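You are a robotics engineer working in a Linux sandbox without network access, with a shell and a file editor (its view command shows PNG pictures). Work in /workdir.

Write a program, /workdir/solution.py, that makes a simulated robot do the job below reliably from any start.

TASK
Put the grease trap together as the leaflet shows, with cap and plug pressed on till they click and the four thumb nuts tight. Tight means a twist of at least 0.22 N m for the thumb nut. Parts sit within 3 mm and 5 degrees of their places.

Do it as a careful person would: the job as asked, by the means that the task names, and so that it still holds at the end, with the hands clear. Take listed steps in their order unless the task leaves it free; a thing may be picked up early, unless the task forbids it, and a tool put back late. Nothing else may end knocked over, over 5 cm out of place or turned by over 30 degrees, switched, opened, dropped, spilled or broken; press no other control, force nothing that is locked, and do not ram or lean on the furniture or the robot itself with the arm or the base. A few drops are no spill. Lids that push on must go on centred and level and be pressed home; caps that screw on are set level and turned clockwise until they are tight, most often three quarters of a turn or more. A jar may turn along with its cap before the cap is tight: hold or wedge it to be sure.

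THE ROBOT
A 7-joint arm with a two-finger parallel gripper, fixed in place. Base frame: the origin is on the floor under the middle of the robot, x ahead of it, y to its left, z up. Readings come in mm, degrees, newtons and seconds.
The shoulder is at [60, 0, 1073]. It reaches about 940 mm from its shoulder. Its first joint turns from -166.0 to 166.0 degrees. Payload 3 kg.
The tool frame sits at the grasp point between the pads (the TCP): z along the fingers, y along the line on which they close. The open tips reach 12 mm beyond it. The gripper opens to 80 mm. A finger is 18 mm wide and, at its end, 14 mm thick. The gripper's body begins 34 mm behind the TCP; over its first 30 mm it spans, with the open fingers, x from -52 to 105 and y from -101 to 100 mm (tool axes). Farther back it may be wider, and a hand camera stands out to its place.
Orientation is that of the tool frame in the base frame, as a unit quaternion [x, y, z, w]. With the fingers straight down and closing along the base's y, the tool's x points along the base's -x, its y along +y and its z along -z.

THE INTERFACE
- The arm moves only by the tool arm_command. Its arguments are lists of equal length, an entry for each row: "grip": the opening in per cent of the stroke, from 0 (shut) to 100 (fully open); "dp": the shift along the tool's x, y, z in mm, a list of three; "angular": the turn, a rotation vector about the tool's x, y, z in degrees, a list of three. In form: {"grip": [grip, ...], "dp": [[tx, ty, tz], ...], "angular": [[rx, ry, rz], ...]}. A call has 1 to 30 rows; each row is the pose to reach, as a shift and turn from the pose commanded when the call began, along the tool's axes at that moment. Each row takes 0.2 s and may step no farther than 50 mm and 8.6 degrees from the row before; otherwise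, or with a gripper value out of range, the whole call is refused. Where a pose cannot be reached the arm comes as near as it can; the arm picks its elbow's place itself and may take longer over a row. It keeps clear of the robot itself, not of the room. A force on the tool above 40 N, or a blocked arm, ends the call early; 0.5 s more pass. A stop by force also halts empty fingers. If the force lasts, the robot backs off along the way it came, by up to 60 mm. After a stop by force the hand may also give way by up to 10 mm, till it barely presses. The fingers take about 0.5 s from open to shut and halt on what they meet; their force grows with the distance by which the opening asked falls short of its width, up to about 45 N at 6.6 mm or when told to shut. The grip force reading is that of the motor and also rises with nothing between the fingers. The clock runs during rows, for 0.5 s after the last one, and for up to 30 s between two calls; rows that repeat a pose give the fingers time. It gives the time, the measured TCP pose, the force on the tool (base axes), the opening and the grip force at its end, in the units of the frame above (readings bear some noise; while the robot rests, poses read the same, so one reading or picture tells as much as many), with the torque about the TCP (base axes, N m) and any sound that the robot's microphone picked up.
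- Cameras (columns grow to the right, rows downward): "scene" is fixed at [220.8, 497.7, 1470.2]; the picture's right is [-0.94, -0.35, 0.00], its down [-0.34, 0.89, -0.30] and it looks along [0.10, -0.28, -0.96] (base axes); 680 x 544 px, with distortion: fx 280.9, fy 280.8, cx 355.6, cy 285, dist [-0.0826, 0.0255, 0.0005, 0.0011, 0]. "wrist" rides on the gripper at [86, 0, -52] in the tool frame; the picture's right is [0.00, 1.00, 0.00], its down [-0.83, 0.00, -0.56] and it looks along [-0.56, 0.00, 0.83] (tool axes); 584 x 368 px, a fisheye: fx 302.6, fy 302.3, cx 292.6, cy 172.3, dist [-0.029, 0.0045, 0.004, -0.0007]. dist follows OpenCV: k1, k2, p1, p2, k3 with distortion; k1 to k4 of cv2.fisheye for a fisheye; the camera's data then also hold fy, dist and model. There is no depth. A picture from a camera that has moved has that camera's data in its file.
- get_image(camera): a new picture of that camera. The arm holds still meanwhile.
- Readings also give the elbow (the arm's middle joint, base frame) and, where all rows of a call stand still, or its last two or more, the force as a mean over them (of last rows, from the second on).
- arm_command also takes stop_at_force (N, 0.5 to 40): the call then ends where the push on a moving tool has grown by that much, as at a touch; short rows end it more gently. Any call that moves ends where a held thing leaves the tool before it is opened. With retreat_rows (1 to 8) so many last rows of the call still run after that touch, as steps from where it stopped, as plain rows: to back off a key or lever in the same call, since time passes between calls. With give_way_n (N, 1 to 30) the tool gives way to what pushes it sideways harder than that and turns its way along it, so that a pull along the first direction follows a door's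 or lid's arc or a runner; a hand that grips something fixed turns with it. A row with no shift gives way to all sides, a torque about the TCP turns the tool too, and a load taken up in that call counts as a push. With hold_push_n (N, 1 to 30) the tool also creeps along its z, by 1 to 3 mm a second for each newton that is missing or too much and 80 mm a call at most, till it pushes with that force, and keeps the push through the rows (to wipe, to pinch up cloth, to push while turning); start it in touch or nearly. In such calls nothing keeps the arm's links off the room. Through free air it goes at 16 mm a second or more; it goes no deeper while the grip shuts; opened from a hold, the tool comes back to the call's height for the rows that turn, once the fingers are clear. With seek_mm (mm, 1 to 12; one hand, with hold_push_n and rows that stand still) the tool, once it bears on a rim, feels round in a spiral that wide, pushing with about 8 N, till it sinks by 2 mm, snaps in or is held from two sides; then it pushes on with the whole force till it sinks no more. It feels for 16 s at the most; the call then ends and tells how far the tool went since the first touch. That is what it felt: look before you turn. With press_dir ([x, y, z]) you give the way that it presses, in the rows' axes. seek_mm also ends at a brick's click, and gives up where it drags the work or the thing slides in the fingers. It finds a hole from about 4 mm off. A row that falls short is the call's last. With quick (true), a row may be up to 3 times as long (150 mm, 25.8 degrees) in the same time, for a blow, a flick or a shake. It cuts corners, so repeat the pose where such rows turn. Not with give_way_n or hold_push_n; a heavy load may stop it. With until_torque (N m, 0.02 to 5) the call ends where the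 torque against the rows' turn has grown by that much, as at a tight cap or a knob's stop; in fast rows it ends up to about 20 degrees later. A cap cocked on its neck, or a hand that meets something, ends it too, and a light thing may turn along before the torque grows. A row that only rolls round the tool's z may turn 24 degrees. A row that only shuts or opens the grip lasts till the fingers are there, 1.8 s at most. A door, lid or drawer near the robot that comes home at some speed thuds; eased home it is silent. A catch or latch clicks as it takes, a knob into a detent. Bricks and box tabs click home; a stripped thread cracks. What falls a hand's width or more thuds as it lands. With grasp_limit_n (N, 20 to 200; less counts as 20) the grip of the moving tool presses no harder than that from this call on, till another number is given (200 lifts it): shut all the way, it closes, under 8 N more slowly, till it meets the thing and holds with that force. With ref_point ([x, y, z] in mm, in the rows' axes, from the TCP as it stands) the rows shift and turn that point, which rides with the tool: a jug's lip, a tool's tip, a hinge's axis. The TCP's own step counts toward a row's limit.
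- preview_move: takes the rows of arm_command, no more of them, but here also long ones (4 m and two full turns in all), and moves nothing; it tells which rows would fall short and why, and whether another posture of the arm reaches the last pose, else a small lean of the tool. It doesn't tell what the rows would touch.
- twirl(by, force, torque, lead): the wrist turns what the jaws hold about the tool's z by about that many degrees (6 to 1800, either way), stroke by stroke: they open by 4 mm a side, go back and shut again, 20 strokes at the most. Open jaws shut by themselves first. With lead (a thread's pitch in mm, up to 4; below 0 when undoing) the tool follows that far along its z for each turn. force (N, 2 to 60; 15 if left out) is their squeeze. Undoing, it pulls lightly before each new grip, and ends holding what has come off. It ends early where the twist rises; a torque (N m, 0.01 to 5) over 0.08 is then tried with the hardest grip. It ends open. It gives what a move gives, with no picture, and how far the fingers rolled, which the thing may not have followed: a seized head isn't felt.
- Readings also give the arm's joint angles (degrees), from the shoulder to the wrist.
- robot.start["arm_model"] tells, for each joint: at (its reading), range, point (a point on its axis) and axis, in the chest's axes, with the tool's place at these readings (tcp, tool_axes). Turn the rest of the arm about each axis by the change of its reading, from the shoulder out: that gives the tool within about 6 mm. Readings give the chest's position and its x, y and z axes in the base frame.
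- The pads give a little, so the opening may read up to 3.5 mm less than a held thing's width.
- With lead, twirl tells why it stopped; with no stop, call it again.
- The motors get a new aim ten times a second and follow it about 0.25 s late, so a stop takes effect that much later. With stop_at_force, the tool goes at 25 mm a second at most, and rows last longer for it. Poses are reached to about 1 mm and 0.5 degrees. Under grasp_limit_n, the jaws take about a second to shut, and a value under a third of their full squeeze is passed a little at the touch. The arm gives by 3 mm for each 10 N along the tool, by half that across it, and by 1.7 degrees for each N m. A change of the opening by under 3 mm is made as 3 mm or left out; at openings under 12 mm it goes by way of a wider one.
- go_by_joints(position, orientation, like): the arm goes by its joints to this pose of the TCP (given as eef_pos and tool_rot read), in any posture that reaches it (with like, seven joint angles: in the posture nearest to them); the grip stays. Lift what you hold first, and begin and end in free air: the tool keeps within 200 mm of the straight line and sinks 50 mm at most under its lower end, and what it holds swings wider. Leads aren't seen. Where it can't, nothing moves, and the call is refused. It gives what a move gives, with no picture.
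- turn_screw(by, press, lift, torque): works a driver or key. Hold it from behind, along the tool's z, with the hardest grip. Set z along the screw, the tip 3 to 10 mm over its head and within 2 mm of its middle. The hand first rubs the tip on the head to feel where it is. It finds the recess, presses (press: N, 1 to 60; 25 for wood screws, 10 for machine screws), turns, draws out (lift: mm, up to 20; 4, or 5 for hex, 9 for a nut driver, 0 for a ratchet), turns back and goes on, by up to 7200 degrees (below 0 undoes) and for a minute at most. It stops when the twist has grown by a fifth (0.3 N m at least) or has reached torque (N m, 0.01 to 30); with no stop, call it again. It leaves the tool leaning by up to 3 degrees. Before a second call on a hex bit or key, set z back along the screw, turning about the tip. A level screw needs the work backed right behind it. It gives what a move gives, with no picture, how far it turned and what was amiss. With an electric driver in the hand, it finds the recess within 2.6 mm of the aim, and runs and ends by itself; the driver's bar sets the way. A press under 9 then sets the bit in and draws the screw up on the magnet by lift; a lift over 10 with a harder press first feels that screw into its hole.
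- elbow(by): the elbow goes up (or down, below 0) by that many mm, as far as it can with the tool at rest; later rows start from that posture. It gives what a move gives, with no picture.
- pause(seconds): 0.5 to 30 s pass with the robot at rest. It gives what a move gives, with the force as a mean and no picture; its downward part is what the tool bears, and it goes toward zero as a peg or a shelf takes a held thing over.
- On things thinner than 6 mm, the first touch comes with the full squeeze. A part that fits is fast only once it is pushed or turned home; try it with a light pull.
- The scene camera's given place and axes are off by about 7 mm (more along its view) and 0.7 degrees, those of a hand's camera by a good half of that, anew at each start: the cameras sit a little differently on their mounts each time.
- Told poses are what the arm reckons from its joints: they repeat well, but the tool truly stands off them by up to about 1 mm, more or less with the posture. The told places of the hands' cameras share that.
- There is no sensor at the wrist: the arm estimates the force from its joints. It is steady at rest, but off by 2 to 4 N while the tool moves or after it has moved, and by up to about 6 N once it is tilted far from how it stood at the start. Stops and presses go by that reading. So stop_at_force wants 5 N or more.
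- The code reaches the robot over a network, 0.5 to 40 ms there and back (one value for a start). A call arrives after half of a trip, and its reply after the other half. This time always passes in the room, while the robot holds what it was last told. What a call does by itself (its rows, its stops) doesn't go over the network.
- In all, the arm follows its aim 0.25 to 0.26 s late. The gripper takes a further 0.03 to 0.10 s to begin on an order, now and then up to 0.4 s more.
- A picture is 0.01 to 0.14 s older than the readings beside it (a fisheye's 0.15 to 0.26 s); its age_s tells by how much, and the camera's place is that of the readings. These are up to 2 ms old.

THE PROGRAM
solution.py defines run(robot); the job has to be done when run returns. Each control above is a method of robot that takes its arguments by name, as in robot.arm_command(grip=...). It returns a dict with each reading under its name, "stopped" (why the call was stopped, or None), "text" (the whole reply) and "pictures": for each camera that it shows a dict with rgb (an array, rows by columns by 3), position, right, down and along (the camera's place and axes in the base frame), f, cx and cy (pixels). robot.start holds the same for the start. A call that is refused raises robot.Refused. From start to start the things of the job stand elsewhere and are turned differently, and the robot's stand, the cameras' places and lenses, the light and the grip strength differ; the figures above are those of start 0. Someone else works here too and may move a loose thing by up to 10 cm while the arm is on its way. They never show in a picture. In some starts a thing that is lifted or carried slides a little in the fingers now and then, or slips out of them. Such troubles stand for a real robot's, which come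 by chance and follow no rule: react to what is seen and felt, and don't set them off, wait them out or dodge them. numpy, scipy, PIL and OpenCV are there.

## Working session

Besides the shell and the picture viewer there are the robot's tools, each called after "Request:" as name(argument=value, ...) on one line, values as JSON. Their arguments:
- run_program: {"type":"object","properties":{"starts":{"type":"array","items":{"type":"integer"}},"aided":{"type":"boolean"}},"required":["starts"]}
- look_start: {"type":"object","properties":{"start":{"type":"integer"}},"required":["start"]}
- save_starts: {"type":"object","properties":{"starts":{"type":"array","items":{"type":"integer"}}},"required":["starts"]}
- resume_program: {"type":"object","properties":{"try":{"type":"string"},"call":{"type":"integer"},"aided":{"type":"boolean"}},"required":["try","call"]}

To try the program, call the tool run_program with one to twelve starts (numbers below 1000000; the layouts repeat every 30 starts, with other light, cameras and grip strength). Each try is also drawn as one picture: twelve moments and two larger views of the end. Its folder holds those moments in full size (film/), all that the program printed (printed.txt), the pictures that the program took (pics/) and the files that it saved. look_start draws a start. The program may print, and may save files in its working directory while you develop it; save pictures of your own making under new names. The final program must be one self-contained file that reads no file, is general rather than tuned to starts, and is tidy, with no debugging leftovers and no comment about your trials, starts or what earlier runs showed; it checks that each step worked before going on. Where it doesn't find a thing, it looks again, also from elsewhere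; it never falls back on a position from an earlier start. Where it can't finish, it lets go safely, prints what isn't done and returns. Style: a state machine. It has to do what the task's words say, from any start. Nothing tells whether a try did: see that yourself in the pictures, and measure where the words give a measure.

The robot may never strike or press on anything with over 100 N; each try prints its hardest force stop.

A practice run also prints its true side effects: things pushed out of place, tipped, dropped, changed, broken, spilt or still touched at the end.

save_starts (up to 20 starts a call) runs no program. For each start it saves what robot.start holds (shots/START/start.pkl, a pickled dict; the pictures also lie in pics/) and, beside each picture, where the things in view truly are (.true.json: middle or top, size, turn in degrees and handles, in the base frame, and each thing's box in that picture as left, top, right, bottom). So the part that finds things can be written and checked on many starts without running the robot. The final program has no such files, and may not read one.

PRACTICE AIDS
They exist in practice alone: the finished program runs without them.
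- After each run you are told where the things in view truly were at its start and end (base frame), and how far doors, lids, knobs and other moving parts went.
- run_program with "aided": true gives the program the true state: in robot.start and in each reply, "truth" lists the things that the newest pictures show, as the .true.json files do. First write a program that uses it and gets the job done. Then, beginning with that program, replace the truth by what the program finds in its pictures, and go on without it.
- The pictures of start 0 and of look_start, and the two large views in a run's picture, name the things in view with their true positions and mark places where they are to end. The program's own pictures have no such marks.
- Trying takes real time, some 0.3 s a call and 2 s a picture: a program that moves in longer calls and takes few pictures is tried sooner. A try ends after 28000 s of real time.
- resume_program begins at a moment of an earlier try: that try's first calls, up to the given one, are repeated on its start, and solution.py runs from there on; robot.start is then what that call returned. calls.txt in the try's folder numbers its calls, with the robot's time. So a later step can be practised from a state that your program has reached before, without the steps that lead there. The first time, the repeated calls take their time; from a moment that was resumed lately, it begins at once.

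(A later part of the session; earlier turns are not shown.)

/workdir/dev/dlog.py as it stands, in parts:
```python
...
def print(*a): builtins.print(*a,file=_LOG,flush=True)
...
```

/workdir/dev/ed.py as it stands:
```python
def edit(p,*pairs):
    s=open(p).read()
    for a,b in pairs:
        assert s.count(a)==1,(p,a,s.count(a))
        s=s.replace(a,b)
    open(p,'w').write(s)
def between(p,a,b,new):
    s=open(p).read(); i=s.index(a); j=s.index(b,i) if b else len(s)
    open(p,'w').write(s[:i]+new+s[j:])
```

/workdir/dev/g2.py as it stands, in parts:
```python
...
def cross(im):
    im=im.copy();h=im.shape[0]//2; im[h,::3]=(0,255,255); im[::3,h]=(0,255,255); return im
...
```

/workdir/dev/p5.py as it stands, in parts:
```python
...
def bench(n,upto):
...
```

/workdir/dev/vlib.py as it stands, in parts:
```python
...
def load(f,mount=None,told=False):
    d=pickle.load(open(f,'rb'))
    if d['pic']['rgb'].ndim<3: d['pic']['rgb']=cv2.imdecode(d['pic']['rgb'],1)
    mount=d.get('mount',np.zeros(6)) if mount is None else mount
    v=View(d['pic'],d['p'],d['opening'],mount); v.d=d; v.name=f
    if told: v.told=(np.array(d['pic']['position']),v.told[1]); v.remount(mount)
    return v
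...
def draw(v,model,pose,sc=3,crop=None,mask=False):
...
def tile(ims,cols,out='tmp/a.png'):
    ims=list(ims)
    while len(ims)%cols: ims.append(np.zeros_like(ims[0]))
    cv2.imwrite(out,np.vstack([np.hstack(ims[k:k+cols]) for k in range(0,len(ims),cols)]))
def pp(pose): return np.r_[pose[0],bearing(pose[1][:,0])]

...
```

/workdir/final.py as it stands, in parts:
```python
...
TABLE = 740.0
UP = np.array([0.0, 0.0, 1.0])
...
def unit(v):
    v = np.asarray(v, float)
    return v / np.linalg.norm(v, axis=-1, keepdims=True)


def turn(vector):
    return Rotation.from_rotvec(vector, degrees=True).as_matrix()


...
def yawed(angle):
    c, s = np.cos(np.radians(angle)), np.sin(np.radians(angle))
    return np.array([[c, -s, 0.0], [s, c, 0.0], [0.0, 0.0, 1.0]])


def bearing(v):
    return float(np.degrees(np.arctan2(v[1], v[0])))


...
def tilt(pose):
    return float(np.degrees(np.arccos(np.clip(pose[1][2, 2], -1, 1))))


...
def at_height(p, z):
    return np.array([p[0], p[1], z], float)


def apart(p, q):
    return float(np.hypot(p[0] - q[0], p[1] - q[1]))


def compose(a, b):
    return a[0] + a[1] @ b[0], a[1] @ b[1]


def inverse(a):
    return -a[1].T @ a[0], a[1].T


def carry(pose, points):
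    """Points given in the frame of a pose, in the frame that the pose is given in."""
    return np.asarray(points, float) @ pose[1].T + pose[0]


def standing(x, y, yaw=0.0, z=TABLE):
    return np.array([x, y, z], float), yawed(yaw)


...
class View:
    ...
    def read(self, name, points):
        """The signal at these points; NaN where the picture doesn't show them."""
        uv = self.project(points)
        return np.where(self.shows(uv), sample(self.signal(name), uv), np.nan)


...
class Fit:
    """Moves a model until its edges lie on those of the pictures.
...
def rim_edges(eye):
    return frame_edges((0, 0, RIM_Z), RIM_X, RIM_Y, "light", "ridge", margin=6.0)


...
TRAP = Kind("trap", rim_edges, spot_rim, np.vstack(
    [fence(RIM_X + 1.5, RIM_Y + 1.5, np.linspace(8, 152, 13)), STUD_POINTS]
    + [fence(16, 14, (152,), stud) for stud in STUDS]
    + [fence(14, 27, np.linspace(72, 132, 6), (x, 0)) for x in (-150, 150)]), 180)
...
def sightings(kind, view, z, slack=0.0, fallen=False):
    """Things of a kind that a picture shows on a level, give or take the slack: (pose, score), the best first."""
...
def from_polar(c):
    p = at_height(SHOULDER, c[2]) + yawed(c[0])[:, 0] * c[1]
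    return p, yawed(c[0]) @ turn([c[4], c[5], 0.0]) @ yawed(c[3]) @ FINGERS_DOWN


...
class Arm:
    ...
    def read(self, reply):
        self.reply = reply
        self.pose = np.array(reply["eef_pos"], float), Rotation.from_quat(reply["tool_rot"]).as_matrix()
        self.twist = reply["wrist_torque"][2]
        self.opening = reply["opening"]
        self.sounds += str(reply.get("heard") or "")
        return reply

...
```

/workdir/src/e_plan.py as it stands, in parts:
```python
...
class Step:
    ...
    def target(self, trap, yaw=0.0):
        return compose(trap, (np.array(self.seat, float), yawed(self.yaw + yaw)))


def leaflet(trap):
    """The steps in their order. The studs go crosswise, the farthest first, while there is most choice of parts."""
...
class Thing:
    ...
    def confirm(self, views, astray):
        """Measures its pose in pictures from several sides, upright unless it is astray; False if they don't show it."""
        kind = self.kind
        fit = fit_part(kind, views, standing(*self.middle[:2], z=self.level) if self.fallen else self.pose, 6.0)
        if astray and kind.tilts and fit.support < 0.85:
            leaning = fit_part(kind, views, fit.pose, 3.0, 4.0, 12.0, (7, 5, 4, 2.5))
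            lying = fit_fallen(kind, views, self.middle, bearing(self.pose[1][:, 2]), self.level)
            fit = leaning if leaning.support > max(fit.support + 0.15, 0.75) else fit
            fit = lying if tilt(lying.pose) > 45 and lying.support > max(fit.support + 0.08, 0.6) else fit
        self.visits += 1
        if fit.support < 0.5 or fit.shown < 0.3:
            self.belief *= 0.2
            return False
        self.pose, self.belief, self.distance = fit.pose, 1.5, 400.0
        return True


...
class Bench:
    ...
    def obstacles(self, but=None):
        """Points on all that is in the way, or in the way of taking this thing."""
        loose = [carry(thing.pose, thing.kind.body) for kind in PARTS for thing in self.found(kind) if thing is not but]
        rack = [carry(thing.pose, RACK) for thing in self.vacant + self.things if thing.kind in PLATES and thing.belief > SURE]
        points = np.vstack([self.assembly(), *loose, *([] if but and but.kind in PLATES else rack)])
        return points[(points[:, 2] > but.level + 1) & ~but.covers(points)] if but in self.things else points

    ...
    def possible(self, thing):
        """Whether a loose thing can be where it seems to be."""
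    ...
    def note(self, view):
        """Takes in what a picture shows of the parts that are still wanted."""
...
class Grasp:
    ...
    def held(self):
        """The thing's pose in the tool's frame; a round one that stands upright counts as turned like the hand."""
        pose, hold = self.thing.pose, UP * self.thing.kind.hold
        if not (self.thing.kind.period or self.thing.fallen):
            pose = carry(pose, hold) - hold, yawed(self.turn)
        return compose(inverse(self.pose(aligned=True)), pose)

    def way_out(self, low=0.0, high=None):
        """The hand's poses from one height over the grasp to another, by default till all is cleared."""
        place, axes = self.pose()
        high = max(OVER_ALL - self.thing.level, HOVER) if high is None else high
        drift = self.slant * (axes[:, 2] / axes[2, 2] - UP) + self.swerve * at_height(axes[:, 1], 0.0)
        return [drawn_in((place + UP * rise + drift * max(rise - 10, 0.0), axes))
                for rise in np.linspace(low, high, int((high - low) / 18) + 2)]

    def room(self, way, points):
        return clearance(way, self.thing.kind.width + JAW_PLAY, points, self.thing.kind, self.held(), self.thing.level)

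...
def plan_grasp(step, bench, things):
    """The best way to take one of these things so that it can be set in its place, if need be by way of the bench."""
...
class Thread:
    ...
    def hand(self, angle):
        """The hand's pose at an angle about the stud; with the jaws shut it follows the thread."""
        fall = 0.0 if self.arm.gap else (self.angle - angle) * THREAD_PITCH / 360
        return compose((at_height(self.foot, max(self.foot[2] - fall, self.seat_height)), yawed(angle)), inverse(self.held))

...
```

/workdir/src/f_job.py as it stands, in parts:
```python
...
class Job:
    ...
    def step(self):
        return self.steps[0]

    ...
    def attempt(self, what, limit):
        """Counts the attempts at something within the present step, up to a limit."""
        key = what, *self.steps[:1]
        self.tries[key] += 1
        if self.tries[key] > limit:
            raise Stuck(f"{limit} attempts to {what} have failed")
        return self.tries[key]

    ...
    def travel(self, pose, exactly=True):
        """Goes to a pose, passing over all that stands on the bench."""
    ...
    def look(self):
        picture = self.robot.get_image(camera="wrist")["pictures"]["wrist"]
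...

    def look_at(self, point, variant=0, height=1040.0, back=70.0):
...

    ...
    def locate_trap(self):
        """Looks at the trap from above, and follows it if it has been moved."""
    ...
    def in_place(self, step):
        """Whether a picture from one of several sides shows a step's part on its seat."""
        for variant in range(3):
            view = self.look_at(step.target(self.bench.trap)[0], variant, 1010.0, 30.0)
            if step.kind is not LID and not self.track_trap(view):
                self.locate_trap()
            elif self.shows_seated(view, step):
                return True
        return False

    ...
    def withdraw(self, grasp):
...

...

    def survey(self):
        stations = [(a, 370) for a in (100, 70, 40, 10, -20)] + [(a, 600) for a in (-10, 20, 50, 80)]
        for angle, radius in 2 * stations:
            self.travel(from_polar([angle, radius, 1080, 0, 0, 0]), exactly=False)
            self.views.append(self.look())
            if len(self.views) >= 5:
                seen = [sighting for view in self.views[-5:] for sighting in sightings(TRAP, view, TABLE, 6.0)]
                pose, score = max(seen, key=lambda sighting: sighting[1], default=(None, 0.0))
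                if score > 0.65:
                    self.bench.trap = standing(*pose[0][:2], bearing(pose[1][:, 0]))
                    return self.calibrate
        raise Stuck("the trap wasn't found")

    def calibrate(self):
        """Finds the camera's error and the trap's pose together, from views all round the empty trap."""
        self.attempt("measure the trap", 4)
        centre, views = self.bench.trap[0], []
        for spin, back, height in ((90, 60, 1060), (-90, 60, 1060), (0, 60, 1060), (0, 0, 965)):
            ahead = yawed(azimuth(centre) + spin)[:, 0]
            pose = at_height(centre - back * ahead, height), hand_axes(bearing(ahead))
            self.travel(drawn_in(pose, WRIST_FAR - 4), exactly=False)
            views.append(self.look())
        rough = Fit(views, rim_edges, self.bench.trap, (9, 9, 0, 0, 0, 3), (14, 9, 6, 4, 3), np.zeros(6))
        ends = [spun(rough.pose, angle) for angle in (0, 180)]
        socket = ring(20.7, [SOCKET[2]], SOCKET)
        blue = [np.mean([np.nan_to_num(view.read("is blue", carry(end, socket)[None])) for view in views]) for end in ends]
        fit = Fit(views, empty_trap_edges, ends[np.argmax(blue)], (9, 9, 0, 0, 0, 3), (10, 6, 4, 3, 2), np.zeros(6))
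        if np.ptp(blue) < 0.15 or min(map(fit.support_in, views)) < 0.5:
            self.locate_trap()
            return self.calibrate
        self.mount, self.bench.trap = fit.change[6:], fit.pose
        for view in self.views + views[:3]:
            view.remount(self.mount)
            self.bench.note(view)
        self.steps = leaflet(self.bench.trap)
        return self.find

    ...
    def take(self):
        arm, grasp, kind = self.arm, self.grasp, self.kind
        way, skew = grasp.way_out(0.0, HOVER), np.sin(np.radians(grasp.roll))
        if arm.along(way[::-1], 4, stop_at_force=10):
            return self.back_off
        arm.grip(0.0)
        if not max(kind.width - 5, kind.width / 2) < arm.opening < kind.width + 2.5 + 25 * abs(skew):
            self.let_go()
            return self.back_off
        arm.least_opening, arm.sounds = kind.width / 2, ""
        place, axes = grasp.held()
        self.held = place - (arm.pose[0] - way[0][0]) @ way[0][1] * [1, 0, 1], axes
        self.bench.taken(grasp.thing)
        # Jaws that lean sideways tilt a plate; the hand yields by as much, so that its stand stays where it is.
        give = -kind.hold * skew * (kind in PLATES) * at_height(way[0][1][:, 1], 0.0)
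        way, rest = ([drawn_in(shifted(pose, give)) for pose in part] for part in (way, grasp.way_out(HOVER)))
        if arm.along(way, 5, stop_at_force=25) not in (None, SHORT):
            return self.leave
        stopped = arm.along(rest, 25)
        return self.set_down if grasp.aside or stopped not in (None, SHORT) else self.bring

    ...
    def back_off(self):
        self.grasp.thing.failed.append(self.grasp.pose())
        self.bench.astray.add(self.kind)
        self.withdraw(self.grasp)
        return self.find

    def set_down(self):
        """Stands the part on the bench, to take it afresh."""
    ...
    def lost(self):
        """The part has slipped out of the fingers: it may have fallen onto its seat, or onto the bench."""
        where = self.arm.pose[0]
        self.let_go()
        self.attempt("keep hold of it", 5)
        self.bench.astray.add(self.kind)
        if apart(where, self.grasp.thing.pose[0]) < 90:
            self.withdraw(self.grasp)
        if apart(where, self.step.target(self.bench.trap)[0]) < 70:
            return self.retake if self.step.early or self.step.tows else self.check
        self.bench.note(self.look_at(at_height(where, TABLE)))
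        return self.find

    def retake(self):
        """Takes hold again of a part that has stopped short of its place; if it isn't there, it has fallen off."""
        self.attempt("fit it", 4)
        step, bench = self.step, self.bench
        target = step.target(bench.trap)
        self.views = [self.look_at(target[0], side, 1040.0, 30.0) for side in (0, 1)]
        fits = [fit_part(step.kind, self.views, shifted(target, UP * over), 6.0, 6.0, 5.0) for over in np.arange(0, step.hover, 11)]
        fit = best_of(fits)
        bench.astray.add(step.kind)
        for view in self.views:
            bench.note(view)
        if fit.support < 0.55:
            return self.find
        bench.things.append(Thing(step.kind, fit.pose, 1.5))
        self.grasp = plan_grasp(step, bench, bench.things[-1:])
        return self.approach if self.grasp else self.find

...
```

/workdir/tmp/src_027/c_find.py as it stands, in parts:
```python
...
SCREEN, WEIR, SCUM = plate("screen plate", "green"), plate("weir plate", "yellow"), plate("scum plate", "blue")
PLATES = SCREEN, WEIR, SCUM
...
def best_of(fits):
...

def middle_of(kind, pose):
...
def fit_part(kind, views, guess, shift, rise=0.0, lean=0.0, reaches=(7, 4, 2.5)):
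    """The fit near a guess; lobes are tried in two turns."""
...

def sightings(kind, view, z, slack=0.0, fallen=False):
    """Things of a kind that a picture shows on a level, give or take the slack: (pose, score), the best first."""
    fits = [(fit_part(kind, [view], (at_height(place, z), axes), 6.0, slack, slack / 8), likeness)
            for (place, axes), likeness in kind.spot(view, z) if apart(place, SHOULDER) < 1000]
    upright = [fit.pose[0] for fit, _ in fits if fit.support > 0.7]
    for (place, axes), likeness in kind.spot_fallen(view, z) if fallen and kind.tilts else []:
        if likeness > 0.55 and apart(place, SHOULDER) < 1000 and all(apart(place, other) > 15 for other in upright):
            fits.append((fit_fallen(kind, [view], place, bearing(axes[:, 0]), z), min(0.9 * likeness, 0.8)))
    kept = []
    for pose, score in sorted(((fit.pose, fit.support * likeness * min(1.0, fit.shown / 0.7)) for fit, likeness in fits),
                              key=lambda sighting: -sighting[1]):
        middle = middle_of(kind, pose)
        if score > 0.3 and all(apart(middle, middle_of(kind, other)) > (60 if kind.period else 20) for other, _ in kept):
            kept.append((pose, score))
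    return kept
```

```bash
cd /workdir && for r in 142 144; do echo == $r; grep -n "^\[\|>>" runs/027_start$r/log.txt | grep -A28 "lost " | grep -v "tighten\|thumb" | cut -c1-215 | head -75; done
```

```text
== 142
111:[297s c128 338r] lost basket at [568.4 294.9 990.1] local [314.  -90.9 250.1]
115:[303s c133 344r] find basket 
123:[310s c137 354r] approach basket at [574.7 298.5 740. ] tilt 0 pitch -4 roll 0 off 0 slant 0 swerve 0 aside False spin -69 room 7
128:[330s c143 363r] take basket 
129:[341s c147 370r] bring basket held [-5.6  0.  77. ] open 11.7 F [ 2.2  0.6 -1.2]
134:[346s c150 375r] insert basket 
135:[356s c152 383r] release basket over -0.1 F [ 0.1 -0.4  6.4] xy [0.8 0.2]
136:[359s c155 385r] check basket sounds 
141:[364s c160 388r] gather dip pipe 
167:[382s c168 406r] find dip pipe 
173:[396s c175 418r] approach dip pipe at [560.4  98.8 740. ] tilt 0 pitch 24 roll 0 off 0 slant 0 swerve 0 aside False spin 10 room 12
177:[410s c178 425r] take dip pipe 
178:[422s c182 432r] bring dip pipe held [ 48.9   0.  109.9] open 34.7 F [ 1.5  0.5 -0.3]
182:[427s c185 438r] tow dip pipe 
183:[458s c189 491r] gather dip pipe 
197:[466s c193 507r] bring dip pipe held [ 47.7   0.  110.2] open 34.7 F [0.7 1.4 0. ]
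202:[473s c196 517r] insert dip pipe 
203:[486s c198 533r] release dip pipe over 17.4 F [-1.6  0.3  4.9] xy [0.1 0.3]
204:[488s c201 537r] press dip pipe 
205:[502s c206 553r] check dip pipe sounds 
209:[505s c208 556r] find cap 
215:[515s c215 569r] approach cap at [476.4 242.8 740. ] tilt 0 pitch 0 roll 0 off 0 slant 0 swerve 0 aside False spin 10 room 12
219:[529s c218 576r] take cap 
220:[540s c222 582r] bring cap held [ 0.1  0.  28.8] open 38.6 F [ 2.3 -0.6  0.7]
225:[545s c225 586r] insert cap 
226:[551s c226 591r] release cap over 0.9 F [0.3 2.2 6.4] xy [-0.1  0.6]
227:[554s c229 593r] press cap 
228:      >> 562.4 [481.5 512.4 895.8] [-2.3 -2.5 29. ] open 0.0 ['heard: snap']
229:[564s c233 601r] check cap sounds snap
--
265:[651s c272 674r] lost plug at [393.2 355.6 912.5] local [ 146.6 -171.5  172.5]
269:[656s c277 679r] find plug 
279:[662s c281 689r] approach plug at [401.5 365.  760. ] tilt 92 pitch 10 roll 0 off 0 slant 1 swerve 0 aside True spin 7 room 3
284:[677s c284 698r] take plug 
285:[689s c288 708r] set_down plug held [15.2  0.5 -2.2] open 37.1 F [-0.2  0.5  1.4]
289:[712s c296 727r] find plug 
299:[723s c303 738r] approach plug at [112.2 761.1 759. ] tilt 88 pitch 2 roll 0 off 0 slant 0 swerve 0 aside True spin 186 room 12
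304:[740s c309 749r] take plug 
305:[752s c313 758r] set_down plug held [-15.2   0.6   0.7] open 37.1 F [ 2.9  0.4 -0.4]
309:[781s c324 784r] find plug 
319:[792s c331 794r] approach plug at [ 97.4 767.5 740. ] tilt 0 pitch 0 roll 0 off 0 slant 0 swerve 0 aside False spin 10 room 12
324:[805s c334 801r] take plug 
325:[816s c338 809r] bring plug held [ 0.3  0.  26. ] open 36.7 F [-0.3  1.4  0.5]
330:[820s c341 816r] insert plug 
331:[824s c342 820r] release plug over 3.8 F [ 0.3 -0.6  1.8] xy [-0.2 -0.2]
332:[826s c345 825r] press plug 
333:      >> 833.2 [347.9 644.7 927.8] [-3.8 -7.8 27.2] open 0.0 ['heard: snap']
334:[834s c349 843r] check plug sounds snap
339:[836s c351 845r] find washer 
345:[849s c358 854r] approach washer at [668.7 197.6 740. ] tilt 0 pitch 4 roll 0 off 0 slant 0 swerve 0 aside False spin 10 room 12
349:[861s c361 862r] take washer 
350:[872s c365 872r] bring washer held [ 0.9  0.  14. ] open 24.2 F [-0.9 -0.3  1.4]
355:[878s c368 880r] insert washer 
356:      >> 885.1 [422.  706.8 911.3] [-1.8  1.   2. ] open 24.2 ['the tool went since the first touch: [-0.6, -1.4, -17.9]', 'stopped in row 5: it sank and bears again, or is held from two sides; the commanded pos
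357:[885s c371 892r] release washer over 0.3 F [-1.8  1.   2. ] xy [ 0.5 -1.8]
358:[888s c374 895r] check washer sounds 
362:[890s c376 897r] find washer 
368:[898s c380 905r] approach washer at [348.5 313.4 740. ] tilt 0 pitch 0 roll 0 off 0 slant 0 swerve 0 aside False spin 10 room 12
372:[910s c383 913r] take washer 
== 144
206:[516s c214 554r] lost plug at [444.7 232.8 873.3] local [ 148.9 -170.8  133.3]
210:[521s c219 560r] find plug 
220:[528s c223 569r] approach plug at [440.6 243.9 759.8] tilt 88 pitch -46 roll 0 off 0 slant 1 swerve 0 aside True spin -81 room 1
225:[548s c227 578r] take plug 
226:[560s c231 586r] set_down plug held [-10.8  -0.2 -11. ] open 37.9 F [ 1.6 -0.3 -0.4]
230:[588s c240 607r] find plug 
240:[598s c247 616r] approach plug at [185.6 642.3 757.9] tilt 90 pitch 22 roll 0 off 0 slant 0 swerve 0 aside True spin 45 room 12
245:[610s c250 624r] take plug 
246:[623s c254 632r] set_down plug held [-14.8   0.9   5.8] open 37.2 F [ 0.9 -0.8  0.4]
250:[646s c262 650r] find plug 
258:[653s c266 658r] approach plug at [190.5 639.8 740. ] tilt 0 pitch 0 roll 0 off 0 slant 0 swerve 0 aside False spin 10 room 12
263:[666s c269 665r] take plug 
264:[678s c273 674r] bring plug held [ 0.6  0.  25.9] open 36.2 F [ 1.4  0.2 -0.9]
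269:[682s c276 680r] insert plug 
270:[686s c277 684r] release plug over 3.0 F [ 1.3 -2.6  0.8] xy [0.1 0. ]
271:[689s c280 687r] press plug 
272:      >> 695.8 [397.  523.  927.6] [-0.7 -2.1  4.9] open 0.0 ['heard: snap']
273:[697s c284 702r] check plug sounds snap
278:[698s c286 704r] find washer 
284:[710s c293 714r] approach washer at [523.5  81.1 740. ] tilt 0 pitch 0 roll 0 off 0 slant 0 swerve 0 aside False spin 10 room 12
288:[722s c296 722r] take washer 
289:[733s c300 733r] bring washer held [-0.3  0.  13.9] open 24.2 F [ 0.4 -1.1  0. ]
294:[739s c303 741r] insert washer 
295:[743s c304 747r] release washer over 1.9 F [ 0.1 -0.3  1.4] xy [-0.1  0.3]
296:[745s c307 750r] check washer sounds 
300:[747s c309 752r] find washer 
306:[755s c313 760r] approach washer at [313.6 254.5 740. ] tilt 0 pitch 0 roll 0 off 0 slant 0 swerve 0 aside False spin 10 room 12
310:[767s c316 767r] take washer 
311:[778s c320 777r] bring washer held [ 0.3  0.  13.6] open 25.0 F [ 0.3 -1.4  0. ]
```

```bash
cd /workdir && for r in 124 134 142; do echo == $r; grep -n "^\[\|>>\|measure_held\|truth held" runs/027_start$r/log.txt | grep -B5 -A1 "\] set_down washer\|\] set_down thumb\|\] draw_out" | cut -c1-200 | head -40; done; for r in 132 141 134; do echo == $r;  grep -B7 -A1 "\] back_off" runs/027_start$r/log.txt | cut -c1-200; done
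```

```text
== 124
236:[578s c248 609r] bring washer held [ 3.3  0.  15. ] open 24.6 F [1.1 0.4 0. ]
238:      truth held [ 0.7 -0.3  4.6] 0 nylon washer
239:      fit measure_held [0.5 0.1 0.  0.  0.  0. ] sup 0.46 shown 0.65
241:[583s c251 614r] insert washer 
242:      >> 589.5 [365.4 769.7 922.3] [ 0.6 -0.3  1.4] open 24.5 ['the tool went since the first touch: [-0.6, -1.2, -7.9]', 'stopped in row 5: it sank and bears again, or is held from two sides; the
243:[591s c255 626r] draw_out washer over 9.7 F [ 0.8 -0.8  1.5] xy [ 0.6 -1.4]
245:      truth held [ 0.4 -0.6  4. ] 25 nylon washer
247:[595s c258 630r] bring washer held [ 3.3  0.  15. ] open 24.5 F [2.  2.7 1.6]
249:      truth held [-0.   0.2  4.5] 13 nylon washer
250:      fit measure_held [4.2 0.2 0.  0.  0.  0. ] sup 0.23 shown 0.63
251:[598s c260 634r] set_down washer held [ 3.3  0.  15. ] open 24.4 F [ 0.5  0.4 -0.2]
254:[623s c271 655r] find washer 
--
311:[753s c326 786r] bring washer held [ 1.2  0.  13.9] open 24.8 F [1.2 0.1 0.1]
313:      truth held [0.8 0.5 4.5] 0 nylon washer
314:      fit measure_held [ 1.6 -0.5  0.   0.   0.   0. ] sup 0.62 shown 0.65
316:[757s c329 791r] insert washer 
317:      >> 766.6 [478.4 656.9 921.6] [ 1.5 -0.6 -0.2] open 24.2 ['the tool went since the first touch: [-0.4, -1.9, -5.1]', 'stopped in row 5: it sank and bears again, or is held from two sides; the
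318:[768s c333 825r] draw_out washer over 10.0 F [ 2.5  1.4 -1. ] xy [ 0.2 -1.1]
320:      truth held [ 0.3 -0.4  5.4] 19 nylon washer
322:[772s c336 832r] bring washer held [ 1.2  0.  13.9] open 24.2 F [-0.6  2.4  0.1]
324:      truth held [-0.   0.3  5.2] 15 nylon washer
325:      fit measure_held [1.6 0.2 0.  0.  0.  0. ] sup 0.23 shown 0.62
326:[774s c338 836r] set_down washer held [ 1.2  0.  13.9] open 24.2 F [-0.2  0.8 -0.7]
329:[796s c346 859r] find washer 
--
503:[1278s c566 1915r] release thumb nut over 0.2 F [ 2.7 -2.2  1.3] xy [0.1 0.3]
504:[1282s c569 1922r] check thumb nut sounds 
508:[1286s c571 1925r] find thumb nut 
514:[1293s c575 1932r] approach thumb nut at [208.7 847.5 740. ] tilt 0 pitch -44 roll -12 off 0 slant 1 swerve 0 aside True spin 115 room -6
518:[1307s c578 1939r] take thumb nut 
519:[1319s c582 1948r] set_down thumb nut held [-16.3   0.   18.8] open 35.4 F [ 2.3 -1.6  1. ]
522:[1345s c590 1970r] find thumb nut 
== 134
230:[548s c248 595r] approach washer at [477.4 279.2 740. ] tilt 0 pitch 0 roll 0 off 0 slant 0 swerve 0 aside False spin 10 room 12
234:[561s c251 601r] take washer 
235:[572s c255 611r] bring washer held [ 0.3  0.  14. ] open 24.0 F [ 0.2  1.9 -0.5]
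237:      truth held [1.  0.8 1.3] 0 nylon washer
238:      fit measure_held [-3.9 -0.6  0.   0.   0.   0. ] sup 0.54 shown 0.67
239:[576s c257 616r] set_down washer held [ 0.3  0.  14. ] open 23.8 F [0.  0.  0.3]
242:[598s c265 634r] find washer 
== 142
395:[967s c408 967r] bring washer held [ 2.5  0.  14.7] open 24.6 F [0.  0.9 0.7]
397:      truth held [ 0.7 -0.   4.3] 0 nylon washer
398:      fit measure_held [2.  0.1 0.  0.  0.  0. ] sup 0.64 shown 0.65
400:[972s c411 972r] insert washer 
401:      >> 978.6 [535.7 594.7 921.7] [1.7 1.5 2.2] open 24.2 ['the tool went since the first touch: [-1.1, -1.5, -6.6]', 'stopped in row 5: it sank and bears again, or is held from two sides; the co
402:[980s c415 989r] draw_out washer over 9.7 F [1.4 1.4 1.9] xy [-0.7 -1.2]
404:      truth held [0.2 0.4 4.7] 20 nylon washer
406:[984s c418 996r] bring washer held [ 2.5  0.  14.7] open 24.2 F [ 0.9  1.1 -0.3]
408:      truth held [-0.5 -0.1  3.5] 12 nylon washer
409:      fit measure_held [ 3.6 -0.3  0.   0.   0.   0. ] sup 0.21 shown 0.63
410:[986s c420 999r] set_down washer held [ 2.5  0.  14.7] open 24.2 F [1.2 1.4 2.2]
413:[1009s c428 1020r] find washer 
== 132
      noted wash(847,406)0.32 wash(581,528)0.16
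      noted thum(253,444)0.92 wash(830,415)0.22 wash(945,322)0.26 wash(457,233)1.50
      fit_part confirm [652.1 145.6 740. ] tilt 0 [-0.6  0.4  0.   0.   0.  -1. ] sup 0.83 shown 1.00
[485s c208 536r] approach plug at [652.1 145.6 740. ] tilt 0 pitch 0 roll 0 off 0 slant 0 swerve 0 aside False spin 10 room 12
    look v049_approach [652.5 145.8 816.1] spin 10 err [0.4 0.2 0.1] q3 -3.7
      fit_part approach [652.8 143.6 740. ] tilt 0 [ 0.5 -2.1  0.   0.   0.  -1.8] sup 0.02 shown 1.00
      view sup 0.02
[498s c211 545r] back_off plug 
[500s c212 546r] find plug 
== 141
      noted wash(259,442)1.50 wash(427,290)1.50 dip(540,159)1.50 bask(624,179)0.25 bask(612,245)0.04
      noted wash(249,372)0.70 thum(133,502)1.50 thum(175,429)1.00
      fit_part confirm [515.8 358.7 740. ] tilt 0 [0.  0.1 0.  0.  0.  0.2] sup 0.82 shown 1.00
[252s c108 313r] approach basket at [515.8 358.7 740. ] tilt 0 pitch -4 roll 0 off 0 slant 0 swerve 0 aside False spin 90 room 12
    look v030_approach [515.9 359.  866. ] spin 90 err [ 0.1  0.3 -1. ] q3 -13.7
      fit_part approach [514.3 357.8 740. ] tilt 0 [0.2 1.7 0.  0.  0.  0.2] sup 0.19 shown 0.92
      view sup 0.19
[263s c111 318r] back_off basket 
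[266s c112 320r] find basket 
== 134
      noted thum(570,603)0.16
      noted thum(177,540)0.70 thum(-215,343)0.40 wash(133,777)0.70
      fit_part confirm [133.6 777.  740. ] tilt 0 [ 0.2 -0.1  0.   0.   0.   0. ] sup 0.76 shown 1.00
[741s c335 771r] approach washer at [133.6 777.  740. ] tilt 0 pitch 0 roll 0 off 0 slant 0 swerve 0 aside False spin 10 room 12
    look v077_approach [133.8 776.8 803.5] spin 10 err [ 0.2 -0.2 -0.2] q3 -8.4
      fit_part approach [133.9 777.  740. ] tilt 0 [ 0.3 -0.   0.   0.   0.   0. ] sup 0.01 shown 1.00
      view sup 0.01
[753s c338 778r] back_off washer 
[756s c339 780r] find washer 
```

```bash
cd /workdir && cat > tmp/sv.py <<'E'
exec(open('dev/vlib.py').read())
from multiprocessing import Pool
def one(r):
    fs=sorted(glob.glob(r+'/v00*_survey.pkl'))
    cal=sorted(glob.glob(r+'/v0*_calibrate.pkl'))
    if len(fs)<5: return None
    vs=[load(f,np.zeros(6)) for f in fs]
    T=[t for v in vs for t in v.d['truth'] or [] if t['name']=='grease trap']
    if not T: return None
    good,bad=[],[]
    for v in vs:
        for p,sc in sightings(TRAP,v,TABLE,6.0):
            es=rim_edges(None); sides=[Fit([v],lambda e,k=k:es[k:k+1],p,[.01]*6,()) for k in range(4)]
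            (good if apart(p[0],T[0]['centre'])<30 else bad).append((round(sc,2),sorted(round(float(s.support*s.shown),2) for s in sides)))
    return r,max(good,default=None),max(bad,default=None)
with Pool(6) as P:
    for x in P.map(one,sorted(glob.glob('runs/02[0-7]_*')+glob.glob('runs/01[89]_*'))):
        if x: print(*x)
E
nproc; time python3 tmp/sv.py
```

```text
2
runs/018_start49 (0.9, [0.3, 0.73, 0.85, 0.86]) (0.49, [0.04, 0.12, 0.84, 0.89])
runs/018_start58 (0.9, [0.69, 0.81, 0.88, 0.98]) (0.48, [0.03, 0.04, 0.33, 0.92])
runs/018_start60 (0.95, [0.89, 0.96, 1.0, 1.0]) (0.43, [0.03, 0.22, 0.33, 1.0])
runs/018_start64 (0.83, [0.69, 0.8, 0.83, 1.0]) (0.47, [0.0, 0.07, 0.33, 0.72])
runs/020_start100 (0.85, [0.0, 0.63, 0.68, 0.98]) (0.55, [0.0, 0.02, 0.74, 0.94])
runs/020_start105 (0.86, [0.45, 0.78, 0.98, 1.0]) (0.42, [0.03, 0.07, 0.29, 0.96])
runs/020_start110 (0.83, [0.61, 0.72, 0.93, 0.97]) (0.47, [0.0, 0.01, 0.8, 0.83])
runs/020_start112 (0.79, [0.44, 0.65, 1.0, 1.0]) (0.48, [0.0, 0.0, 0.84, 0.86])
runs/020_start115 (0.91, [0.0, 0.67, 0.76, 1.0]) (0.34, [0.02, 0.19, 0.38, 0.71])
runs/020_start117 (0.83, [0.66, 0.7, 0.97, 1.0]) (0.33, [0.01, 0.08, 0.49, 0.9])
runs/020_start118 (0.93, [0.84, 0.93, 0.96, 0.96]) (0.48, [0.01, 0.13, 0.37, 0.82])
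runs/020_start90 (0.9, [0.76, 0.92, 1.0, 1.0]) (0.4, [0.08, 0.18, 0.26, 0.97])
runs/020_start91 (0.86, [0.73, 0.81, 0.92, 1.0]) (0.47, [0.04, 0.15, 0.61, 0.93])
runs/020_start92 (0.85, [0.52, 0.56, 0.98, 1.0]) (0.33, [0.04, 0.08, 0.2, 0.75])
runs/020_start93 (0.92, [0.86, 0.86, 1.0, 1.0]) (0.61, [0.0, 0.02, 0.83, 0.98])
runs/020_start94 (0.85, [0.68, 0.82, 0.9, 1.0]) (0.48, [0.05, 0.06, 0.76, 0.96])
runs/023_start121 (0.78, [0.6, 0.64, 0.85, 0.99]) (0.41, [0.0, 0.07, 0.33, 0.66])
runs/023_start125 (0.96, [0.91, 0.93, 1.0, 1.0]) (0.65, [0.01, 0.02, 0.83, 0.98])
runs/023_start127 (0.8, [0.49, 0.49, 0.51, 0.99]) (0.52, [0.03, 0.04, 0.86, 0.96])
runs/023_start128 (0.89, [0.68, 0.83, 1.0, 1.0]) (0.52, [0.04, 0.05, 0.8, 0.97])
runs/023_start129 (0.86, [0.56, 0.83, 0.9, 0.97]) (0.31, [0.0, 0.02, 0.4, 0.77])
runs/023_start132 (0.82, [0.0, 0.66, 0.79, 0.86]) (0.36, [0.03, 0.21, 0.43, 0.97])
runs/023_start133 (0.68, [0.34, 0.37, 0.74, 1.0]) (0.45, [0.02, 0.02, 0.59, 0.88])
runs/023_start138 (0.85, [0.6, 0.76, 1.0, 1.0]) (0.58, [0.02, 0.04, 0.83, 0.98])
runs/023_start139 (0.88, [0.31, 0.75, 0.81, 0.81]) (0.49, [0.0, 0.14, 0.83, 0.92])
runs/023_start142 (0.8, [0.48, 0.68, 1.0, 1.0]) (0.48, [0.0, 0.07, 0.4, 0.75])
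runs/023_start143 (0.82, [0.55, 0.62, 0.77, 0.94]) (0.3, [0.0, 0.01, 0.4, 0.76])
runs/023_start146 (0.85, [0.66, 0.75, 0.82, 1.0]) (0.39, [0.05, 0.09, 0.3, 0.93])
runs/027_start124 (0.84, [0.65, 0.85, 0.89, 1.0]) (0.45, [0.02, 0.05, 0.69, 0.93])
runs/027_start127 (0.79, [0.45, 0.47, 0.48, 0.99]) (0.52, [0.03, 0.04, 0.86, 0.96])
runs/027_start130 (0.86, [0.75, 0.8, 0.91, 0.99]) (0.55, [0.0, 0.02, 0.76, 0.92])
runs/027_start131 (0.86, [0.73, 0.74, 0.98, 1.0]) (0.51, [0.02, 0.02, 0.79, 0.98])
runs/027_start132 (0.82, [0.0, 0.67, 0.78, 0.86]) (0.36, [0.03, 0.21, 0.44, 0.97])
runs/027_start134 (0.83, [0.51, 0.75, 1.0, 1.0]) (0.33, [0.05, 0.11, 0.34, 0.68])
runs/027_start136 None (0.67, [0.01, 0.02, 0.83, 0.98])
runs/027_start137 (0.87, [0.28, 0.59, 0.92, 0.97]) (0.36, [0.04, 0.15, 0.21, 0.81])
runs/027_start141 (0.86, [0.72, 0.74, 0.99, 1.0]) (0.48, [0.02, 0.04, 0.84, 0.86])
runs/027_start142 (0.81, [0.48, 0.7, 1.0, 1.0]) (0.56, [0.0, 0.08, 0.83, 0.97])
runs/027_start144 (0.8, [0.25, 0.4, 0.93, 0.98]) (0.41, [0.0, 0.08, 0.41, 0.8])
runs/027_start149 (0.79, [0.57, 0.69, 0.84, 1.0]) (0.59, [0.0, 0.03, 0.83, 0.97])
real	0m34.835s
user	1m5.989s
sys	0m1.057s
```

```bash
cd /workdir && cat > tmp/e.py <<'E'
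exec(open('dev/ed.py').read())
between('src/f_job.py','    def survey(self):','    def calibrate(self):','''    def survey(self):
        """Looks round for the trap's rim, from farther out if the near views leave a doubt."""
        least = 0.85 - 0.1 * self.attempt("find the trap", 3)
        self.views, seen = [], []
        for angle, radius in [(a, 370) for a in (100, 70, 40, 10, -20)] + [(a, 560) for a in (-10, 20, 50, 80)]:
            self.travel(from_polar([angle, radius, 1080, 0, 0, 0]), exactly=False)
            self.views.append(self.look())
            seen += sightings(TRAP, self.views[-1], TABLE, 6.0)
            pose, score = max(seen, key=lambda sighting: sighting[1], default=(None, 0.0))
            if len(self.views) >= 5 and score > least:
                self.bench.trap = standing(*pose[0][:2], bearing(pose[1][:, 0]))
                return self.calibrate
        return self.survey

''')
edit('src/f_job.py',
('''            self.locate_trap()
            return self.calibrate
''','''            with suppress(Stuck):
                self.locate_trap()
                return self.calibrate
            return self.survey
'''),
('''        if not max(kind.width - 5, kind.width / 2) < arm.opening < kind.width + 2.5 + 25 * abs(skew):''',
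'''        askew = abs(skew) + (0.0 if grasp.thing.fallen else np.sin(np.radians(tilt(grasp.thing.pose))))
        if not max(kind.width - 5, kind.width / 2) < arm.opening < kind.width + 2.5 + 25 * askew:'''),
('''        self.withdraw(self.grasp)
        return self.find

    def set_down''','''        self.withdraw(self.grasp)
        return self.find if self.bench.possible(self.grasp.thing) else self.retake

    def set_down'''),
('''        if apart(where, self.step.target(self.bench.trap)[0]) < 70:
            return self.retake if self.step.early or self.step.tows else self.check
        self.bench.note(self.look_at(at_height(where, TABLE)))
        return self.find
''','''        self.bench.note(self.look_at(at_height(where, TABLE), height=1080.0))
        if apart(where, self.step.target(self.bench.trap)[0]) > (190 if self.kind.period else 70):
            return self.find
        return self.retake if self.step.early or self.step.tows else self.check
'''),
('''        """Takes hold again of a part that has stopped short of its place; if it isn't there, it has fallen off."""''',
 '''        """Takes hold again of a part that has stopped short of its place or askew; if it isn't there, it has fallen off."""'''),
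('''        fit = best_of(fits)
        bench.astray.add(step.kind)
''','''        for view in self.views if step.kind.period else []:
            fits += [fit for fit in askew_fits(step.kind, view, self.views, target[0][2]) if apart(fit.pose[0], target[0]) < 150]
        fit = best_of(fits)
        bench.astray.add(step.kind)
'''))
edit('src/c_find.py',
('''def sightings(kind''','''def fit_askew(kind, views, guess):
    """The best fit of a plate, the basket or the lid that leans on something, its top about where the guess has it."""
    top = UP * kind.height
    guesses = [compose(guess, (top - turn([lean, 0, 0]) @ top, turn([lean, 0, 0])))
               for lean in (range(-24, 25, 12) if kind in PLATES else [0])]
    return best_of(fit_part(kind, views, guess, 8.0, 10.0, 8.0, (12, 8, 4, 2.5)) for guess in guesses)


def askew_fits(kind, view, views, z):
    """Such fits wherever one of the pictures has a likeness of the part, on a level or propped up over it."""
    return [fit_askew(kind, views, (at_height(place, z + rise), axes))
            for rise in ([0] if kind in PLATES else [0, 20]) for (place, axes), _ in kind.spot(view, z + rise)]


def sightings(kind'''),
('''    kept = []
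    for pose, score in sorted(((fit.pose''','''    if fallen and kind.period and not upright:
        fits += [(fit, 0.8) for fit in askew_fits(kind, view, [view], z) if tilt(fit.pose) < 25]
    kept = []
    for pose, score in sorted(((fit.pose'''))
edit('src/e_plan.py',
('''        self.visits += 1
        if fit.support < 0.5''','''        if astray and kind.period and (fit.support < 0.7 or tilt(self.pose) > 0.1):
            leaning = fit_askew(kind, views, self.pose)
            fit = leaning if tilt(leaning.pose) < 25 and leaning.support > fit.support + 0.05 else fit
        self.visits += 1
        if fit.support < 0.5'''),
('''        """The thing's pose in the tool's frame; a round one that stands upright counts as turned like the hand."""
        pose, hold = self.thing.pose, UP * self.thing.kind.hold
        if not (self.thing.kind.period or self.thing.fallen):
            pose = carry(pose, hold) - hold, yawed(self.turn)
        return compose(inverse(self.pose(aligned=True)), pose)
''','''        """The thing's pose in the tool's frame. The jaws take out a lean; a round thing counts as turned like the hand."""
        pose, kind = self.thing.pose, self.thing.kind
        if not self.thing.fallen:
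            length = pose[1][:, 0] if kind.period else yawed(self.turn)[:, 0]
            across = unit(np.cross(UP, length))
            axes = np.column_stack([length, across, np.cross(length, across)])
            pose = carry(pose, UP * kind.hold) - axes[:, 2] * kind.hold, axes
        return compose(inverse(self.pose(aligned=True)), pose)
'''))
E
python3 tmp/e.py && sh dev/mk.sh && python3 dev/lint.py; cat > tmp/t130.py <<'E'
exec(open('dev/vlib.py').read())
vs=[load(f'runs/027_start130/{n}.pkl') for n in ('v024_retake','v025_retake')]
t=time.time(); fits=[f for v in vs for f in askew_fits(WEIR,v,vs,748.)]
print(time.time()-t)
for f in sorted(fits,key=lambda f:-f.support)[:6]: print(middle_of(WEIR,f.pose),pp(f.pose),tilt(f.pose),f.support,f.shown)
print([t for t in vs[0].d['truth'] if 'weir' in t['name']])
b=best_of(fits)
tile([draw(v,WEIR.edges,b.pose,sc=2) for v in vs],2)
B=Bench(trap=vs[0].d['trap']); st=leaflet(B.trap); B.done=st[:1]; th=Thing(WEIR,b.pose,1.5); B.things=[th]
g=plan_grasp(st[1],B,[th]); print(g and (g.turn,g.pitch,g.roll,g.offset,g.slant,g.swerve,g.room(g.way_out(),B.obstacles(th)),g.held()))
E
python3 tmp/t130.py
```

```text
0.6951594352722168
[580.35 484.49 816.15] [604.36 480.93 751.02 -99.52] 20.440934446546773 0.8899596581014536 1.0
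[580.11 484.33 816.23] [603.89 480.62 751.03 -99.79] 20.25950173177726 0.8850372312432628 1.0
[580.27 484.61 816.05] [604.15 481.19 750.87  80.46] 20.307510317252536 0.87346430451183 1.0
[563.5  507.53 812.29] [566.53 507.15 742.85  80.67] 2.5240113468640066 0.4255213429098544 1.0
[610.68 473.49 821.59] [ 632.83  469.98  755.81 -122.63] 18.826400758153834 0.34455607578916064 1.0
[594.84 474.23 823.33] [597.52 469.83 754.02  57.07] 4.2507357935145205 0.30437396920245624 1.0
[{'name': 'weir plate', 'centre': [578.0, 485.0, 815.0], 'size': [154.0, 4.0, 139.0], 'yaw': 80.0, 'tilt': 17, 'foot_top_z': [748.0, 882.0]}]
(180.0, 0, 0, np.float64(15.0), 0, 0, np.float64(4.0186304851813475), (array([ 14.07,  -0.  , 131.  ]), array([[ 1.  , -0.  ,  0.01],
       [-0.  , -1.  , -0.  ],
       [ 0.01,  0.  , -1.  ]])))
```

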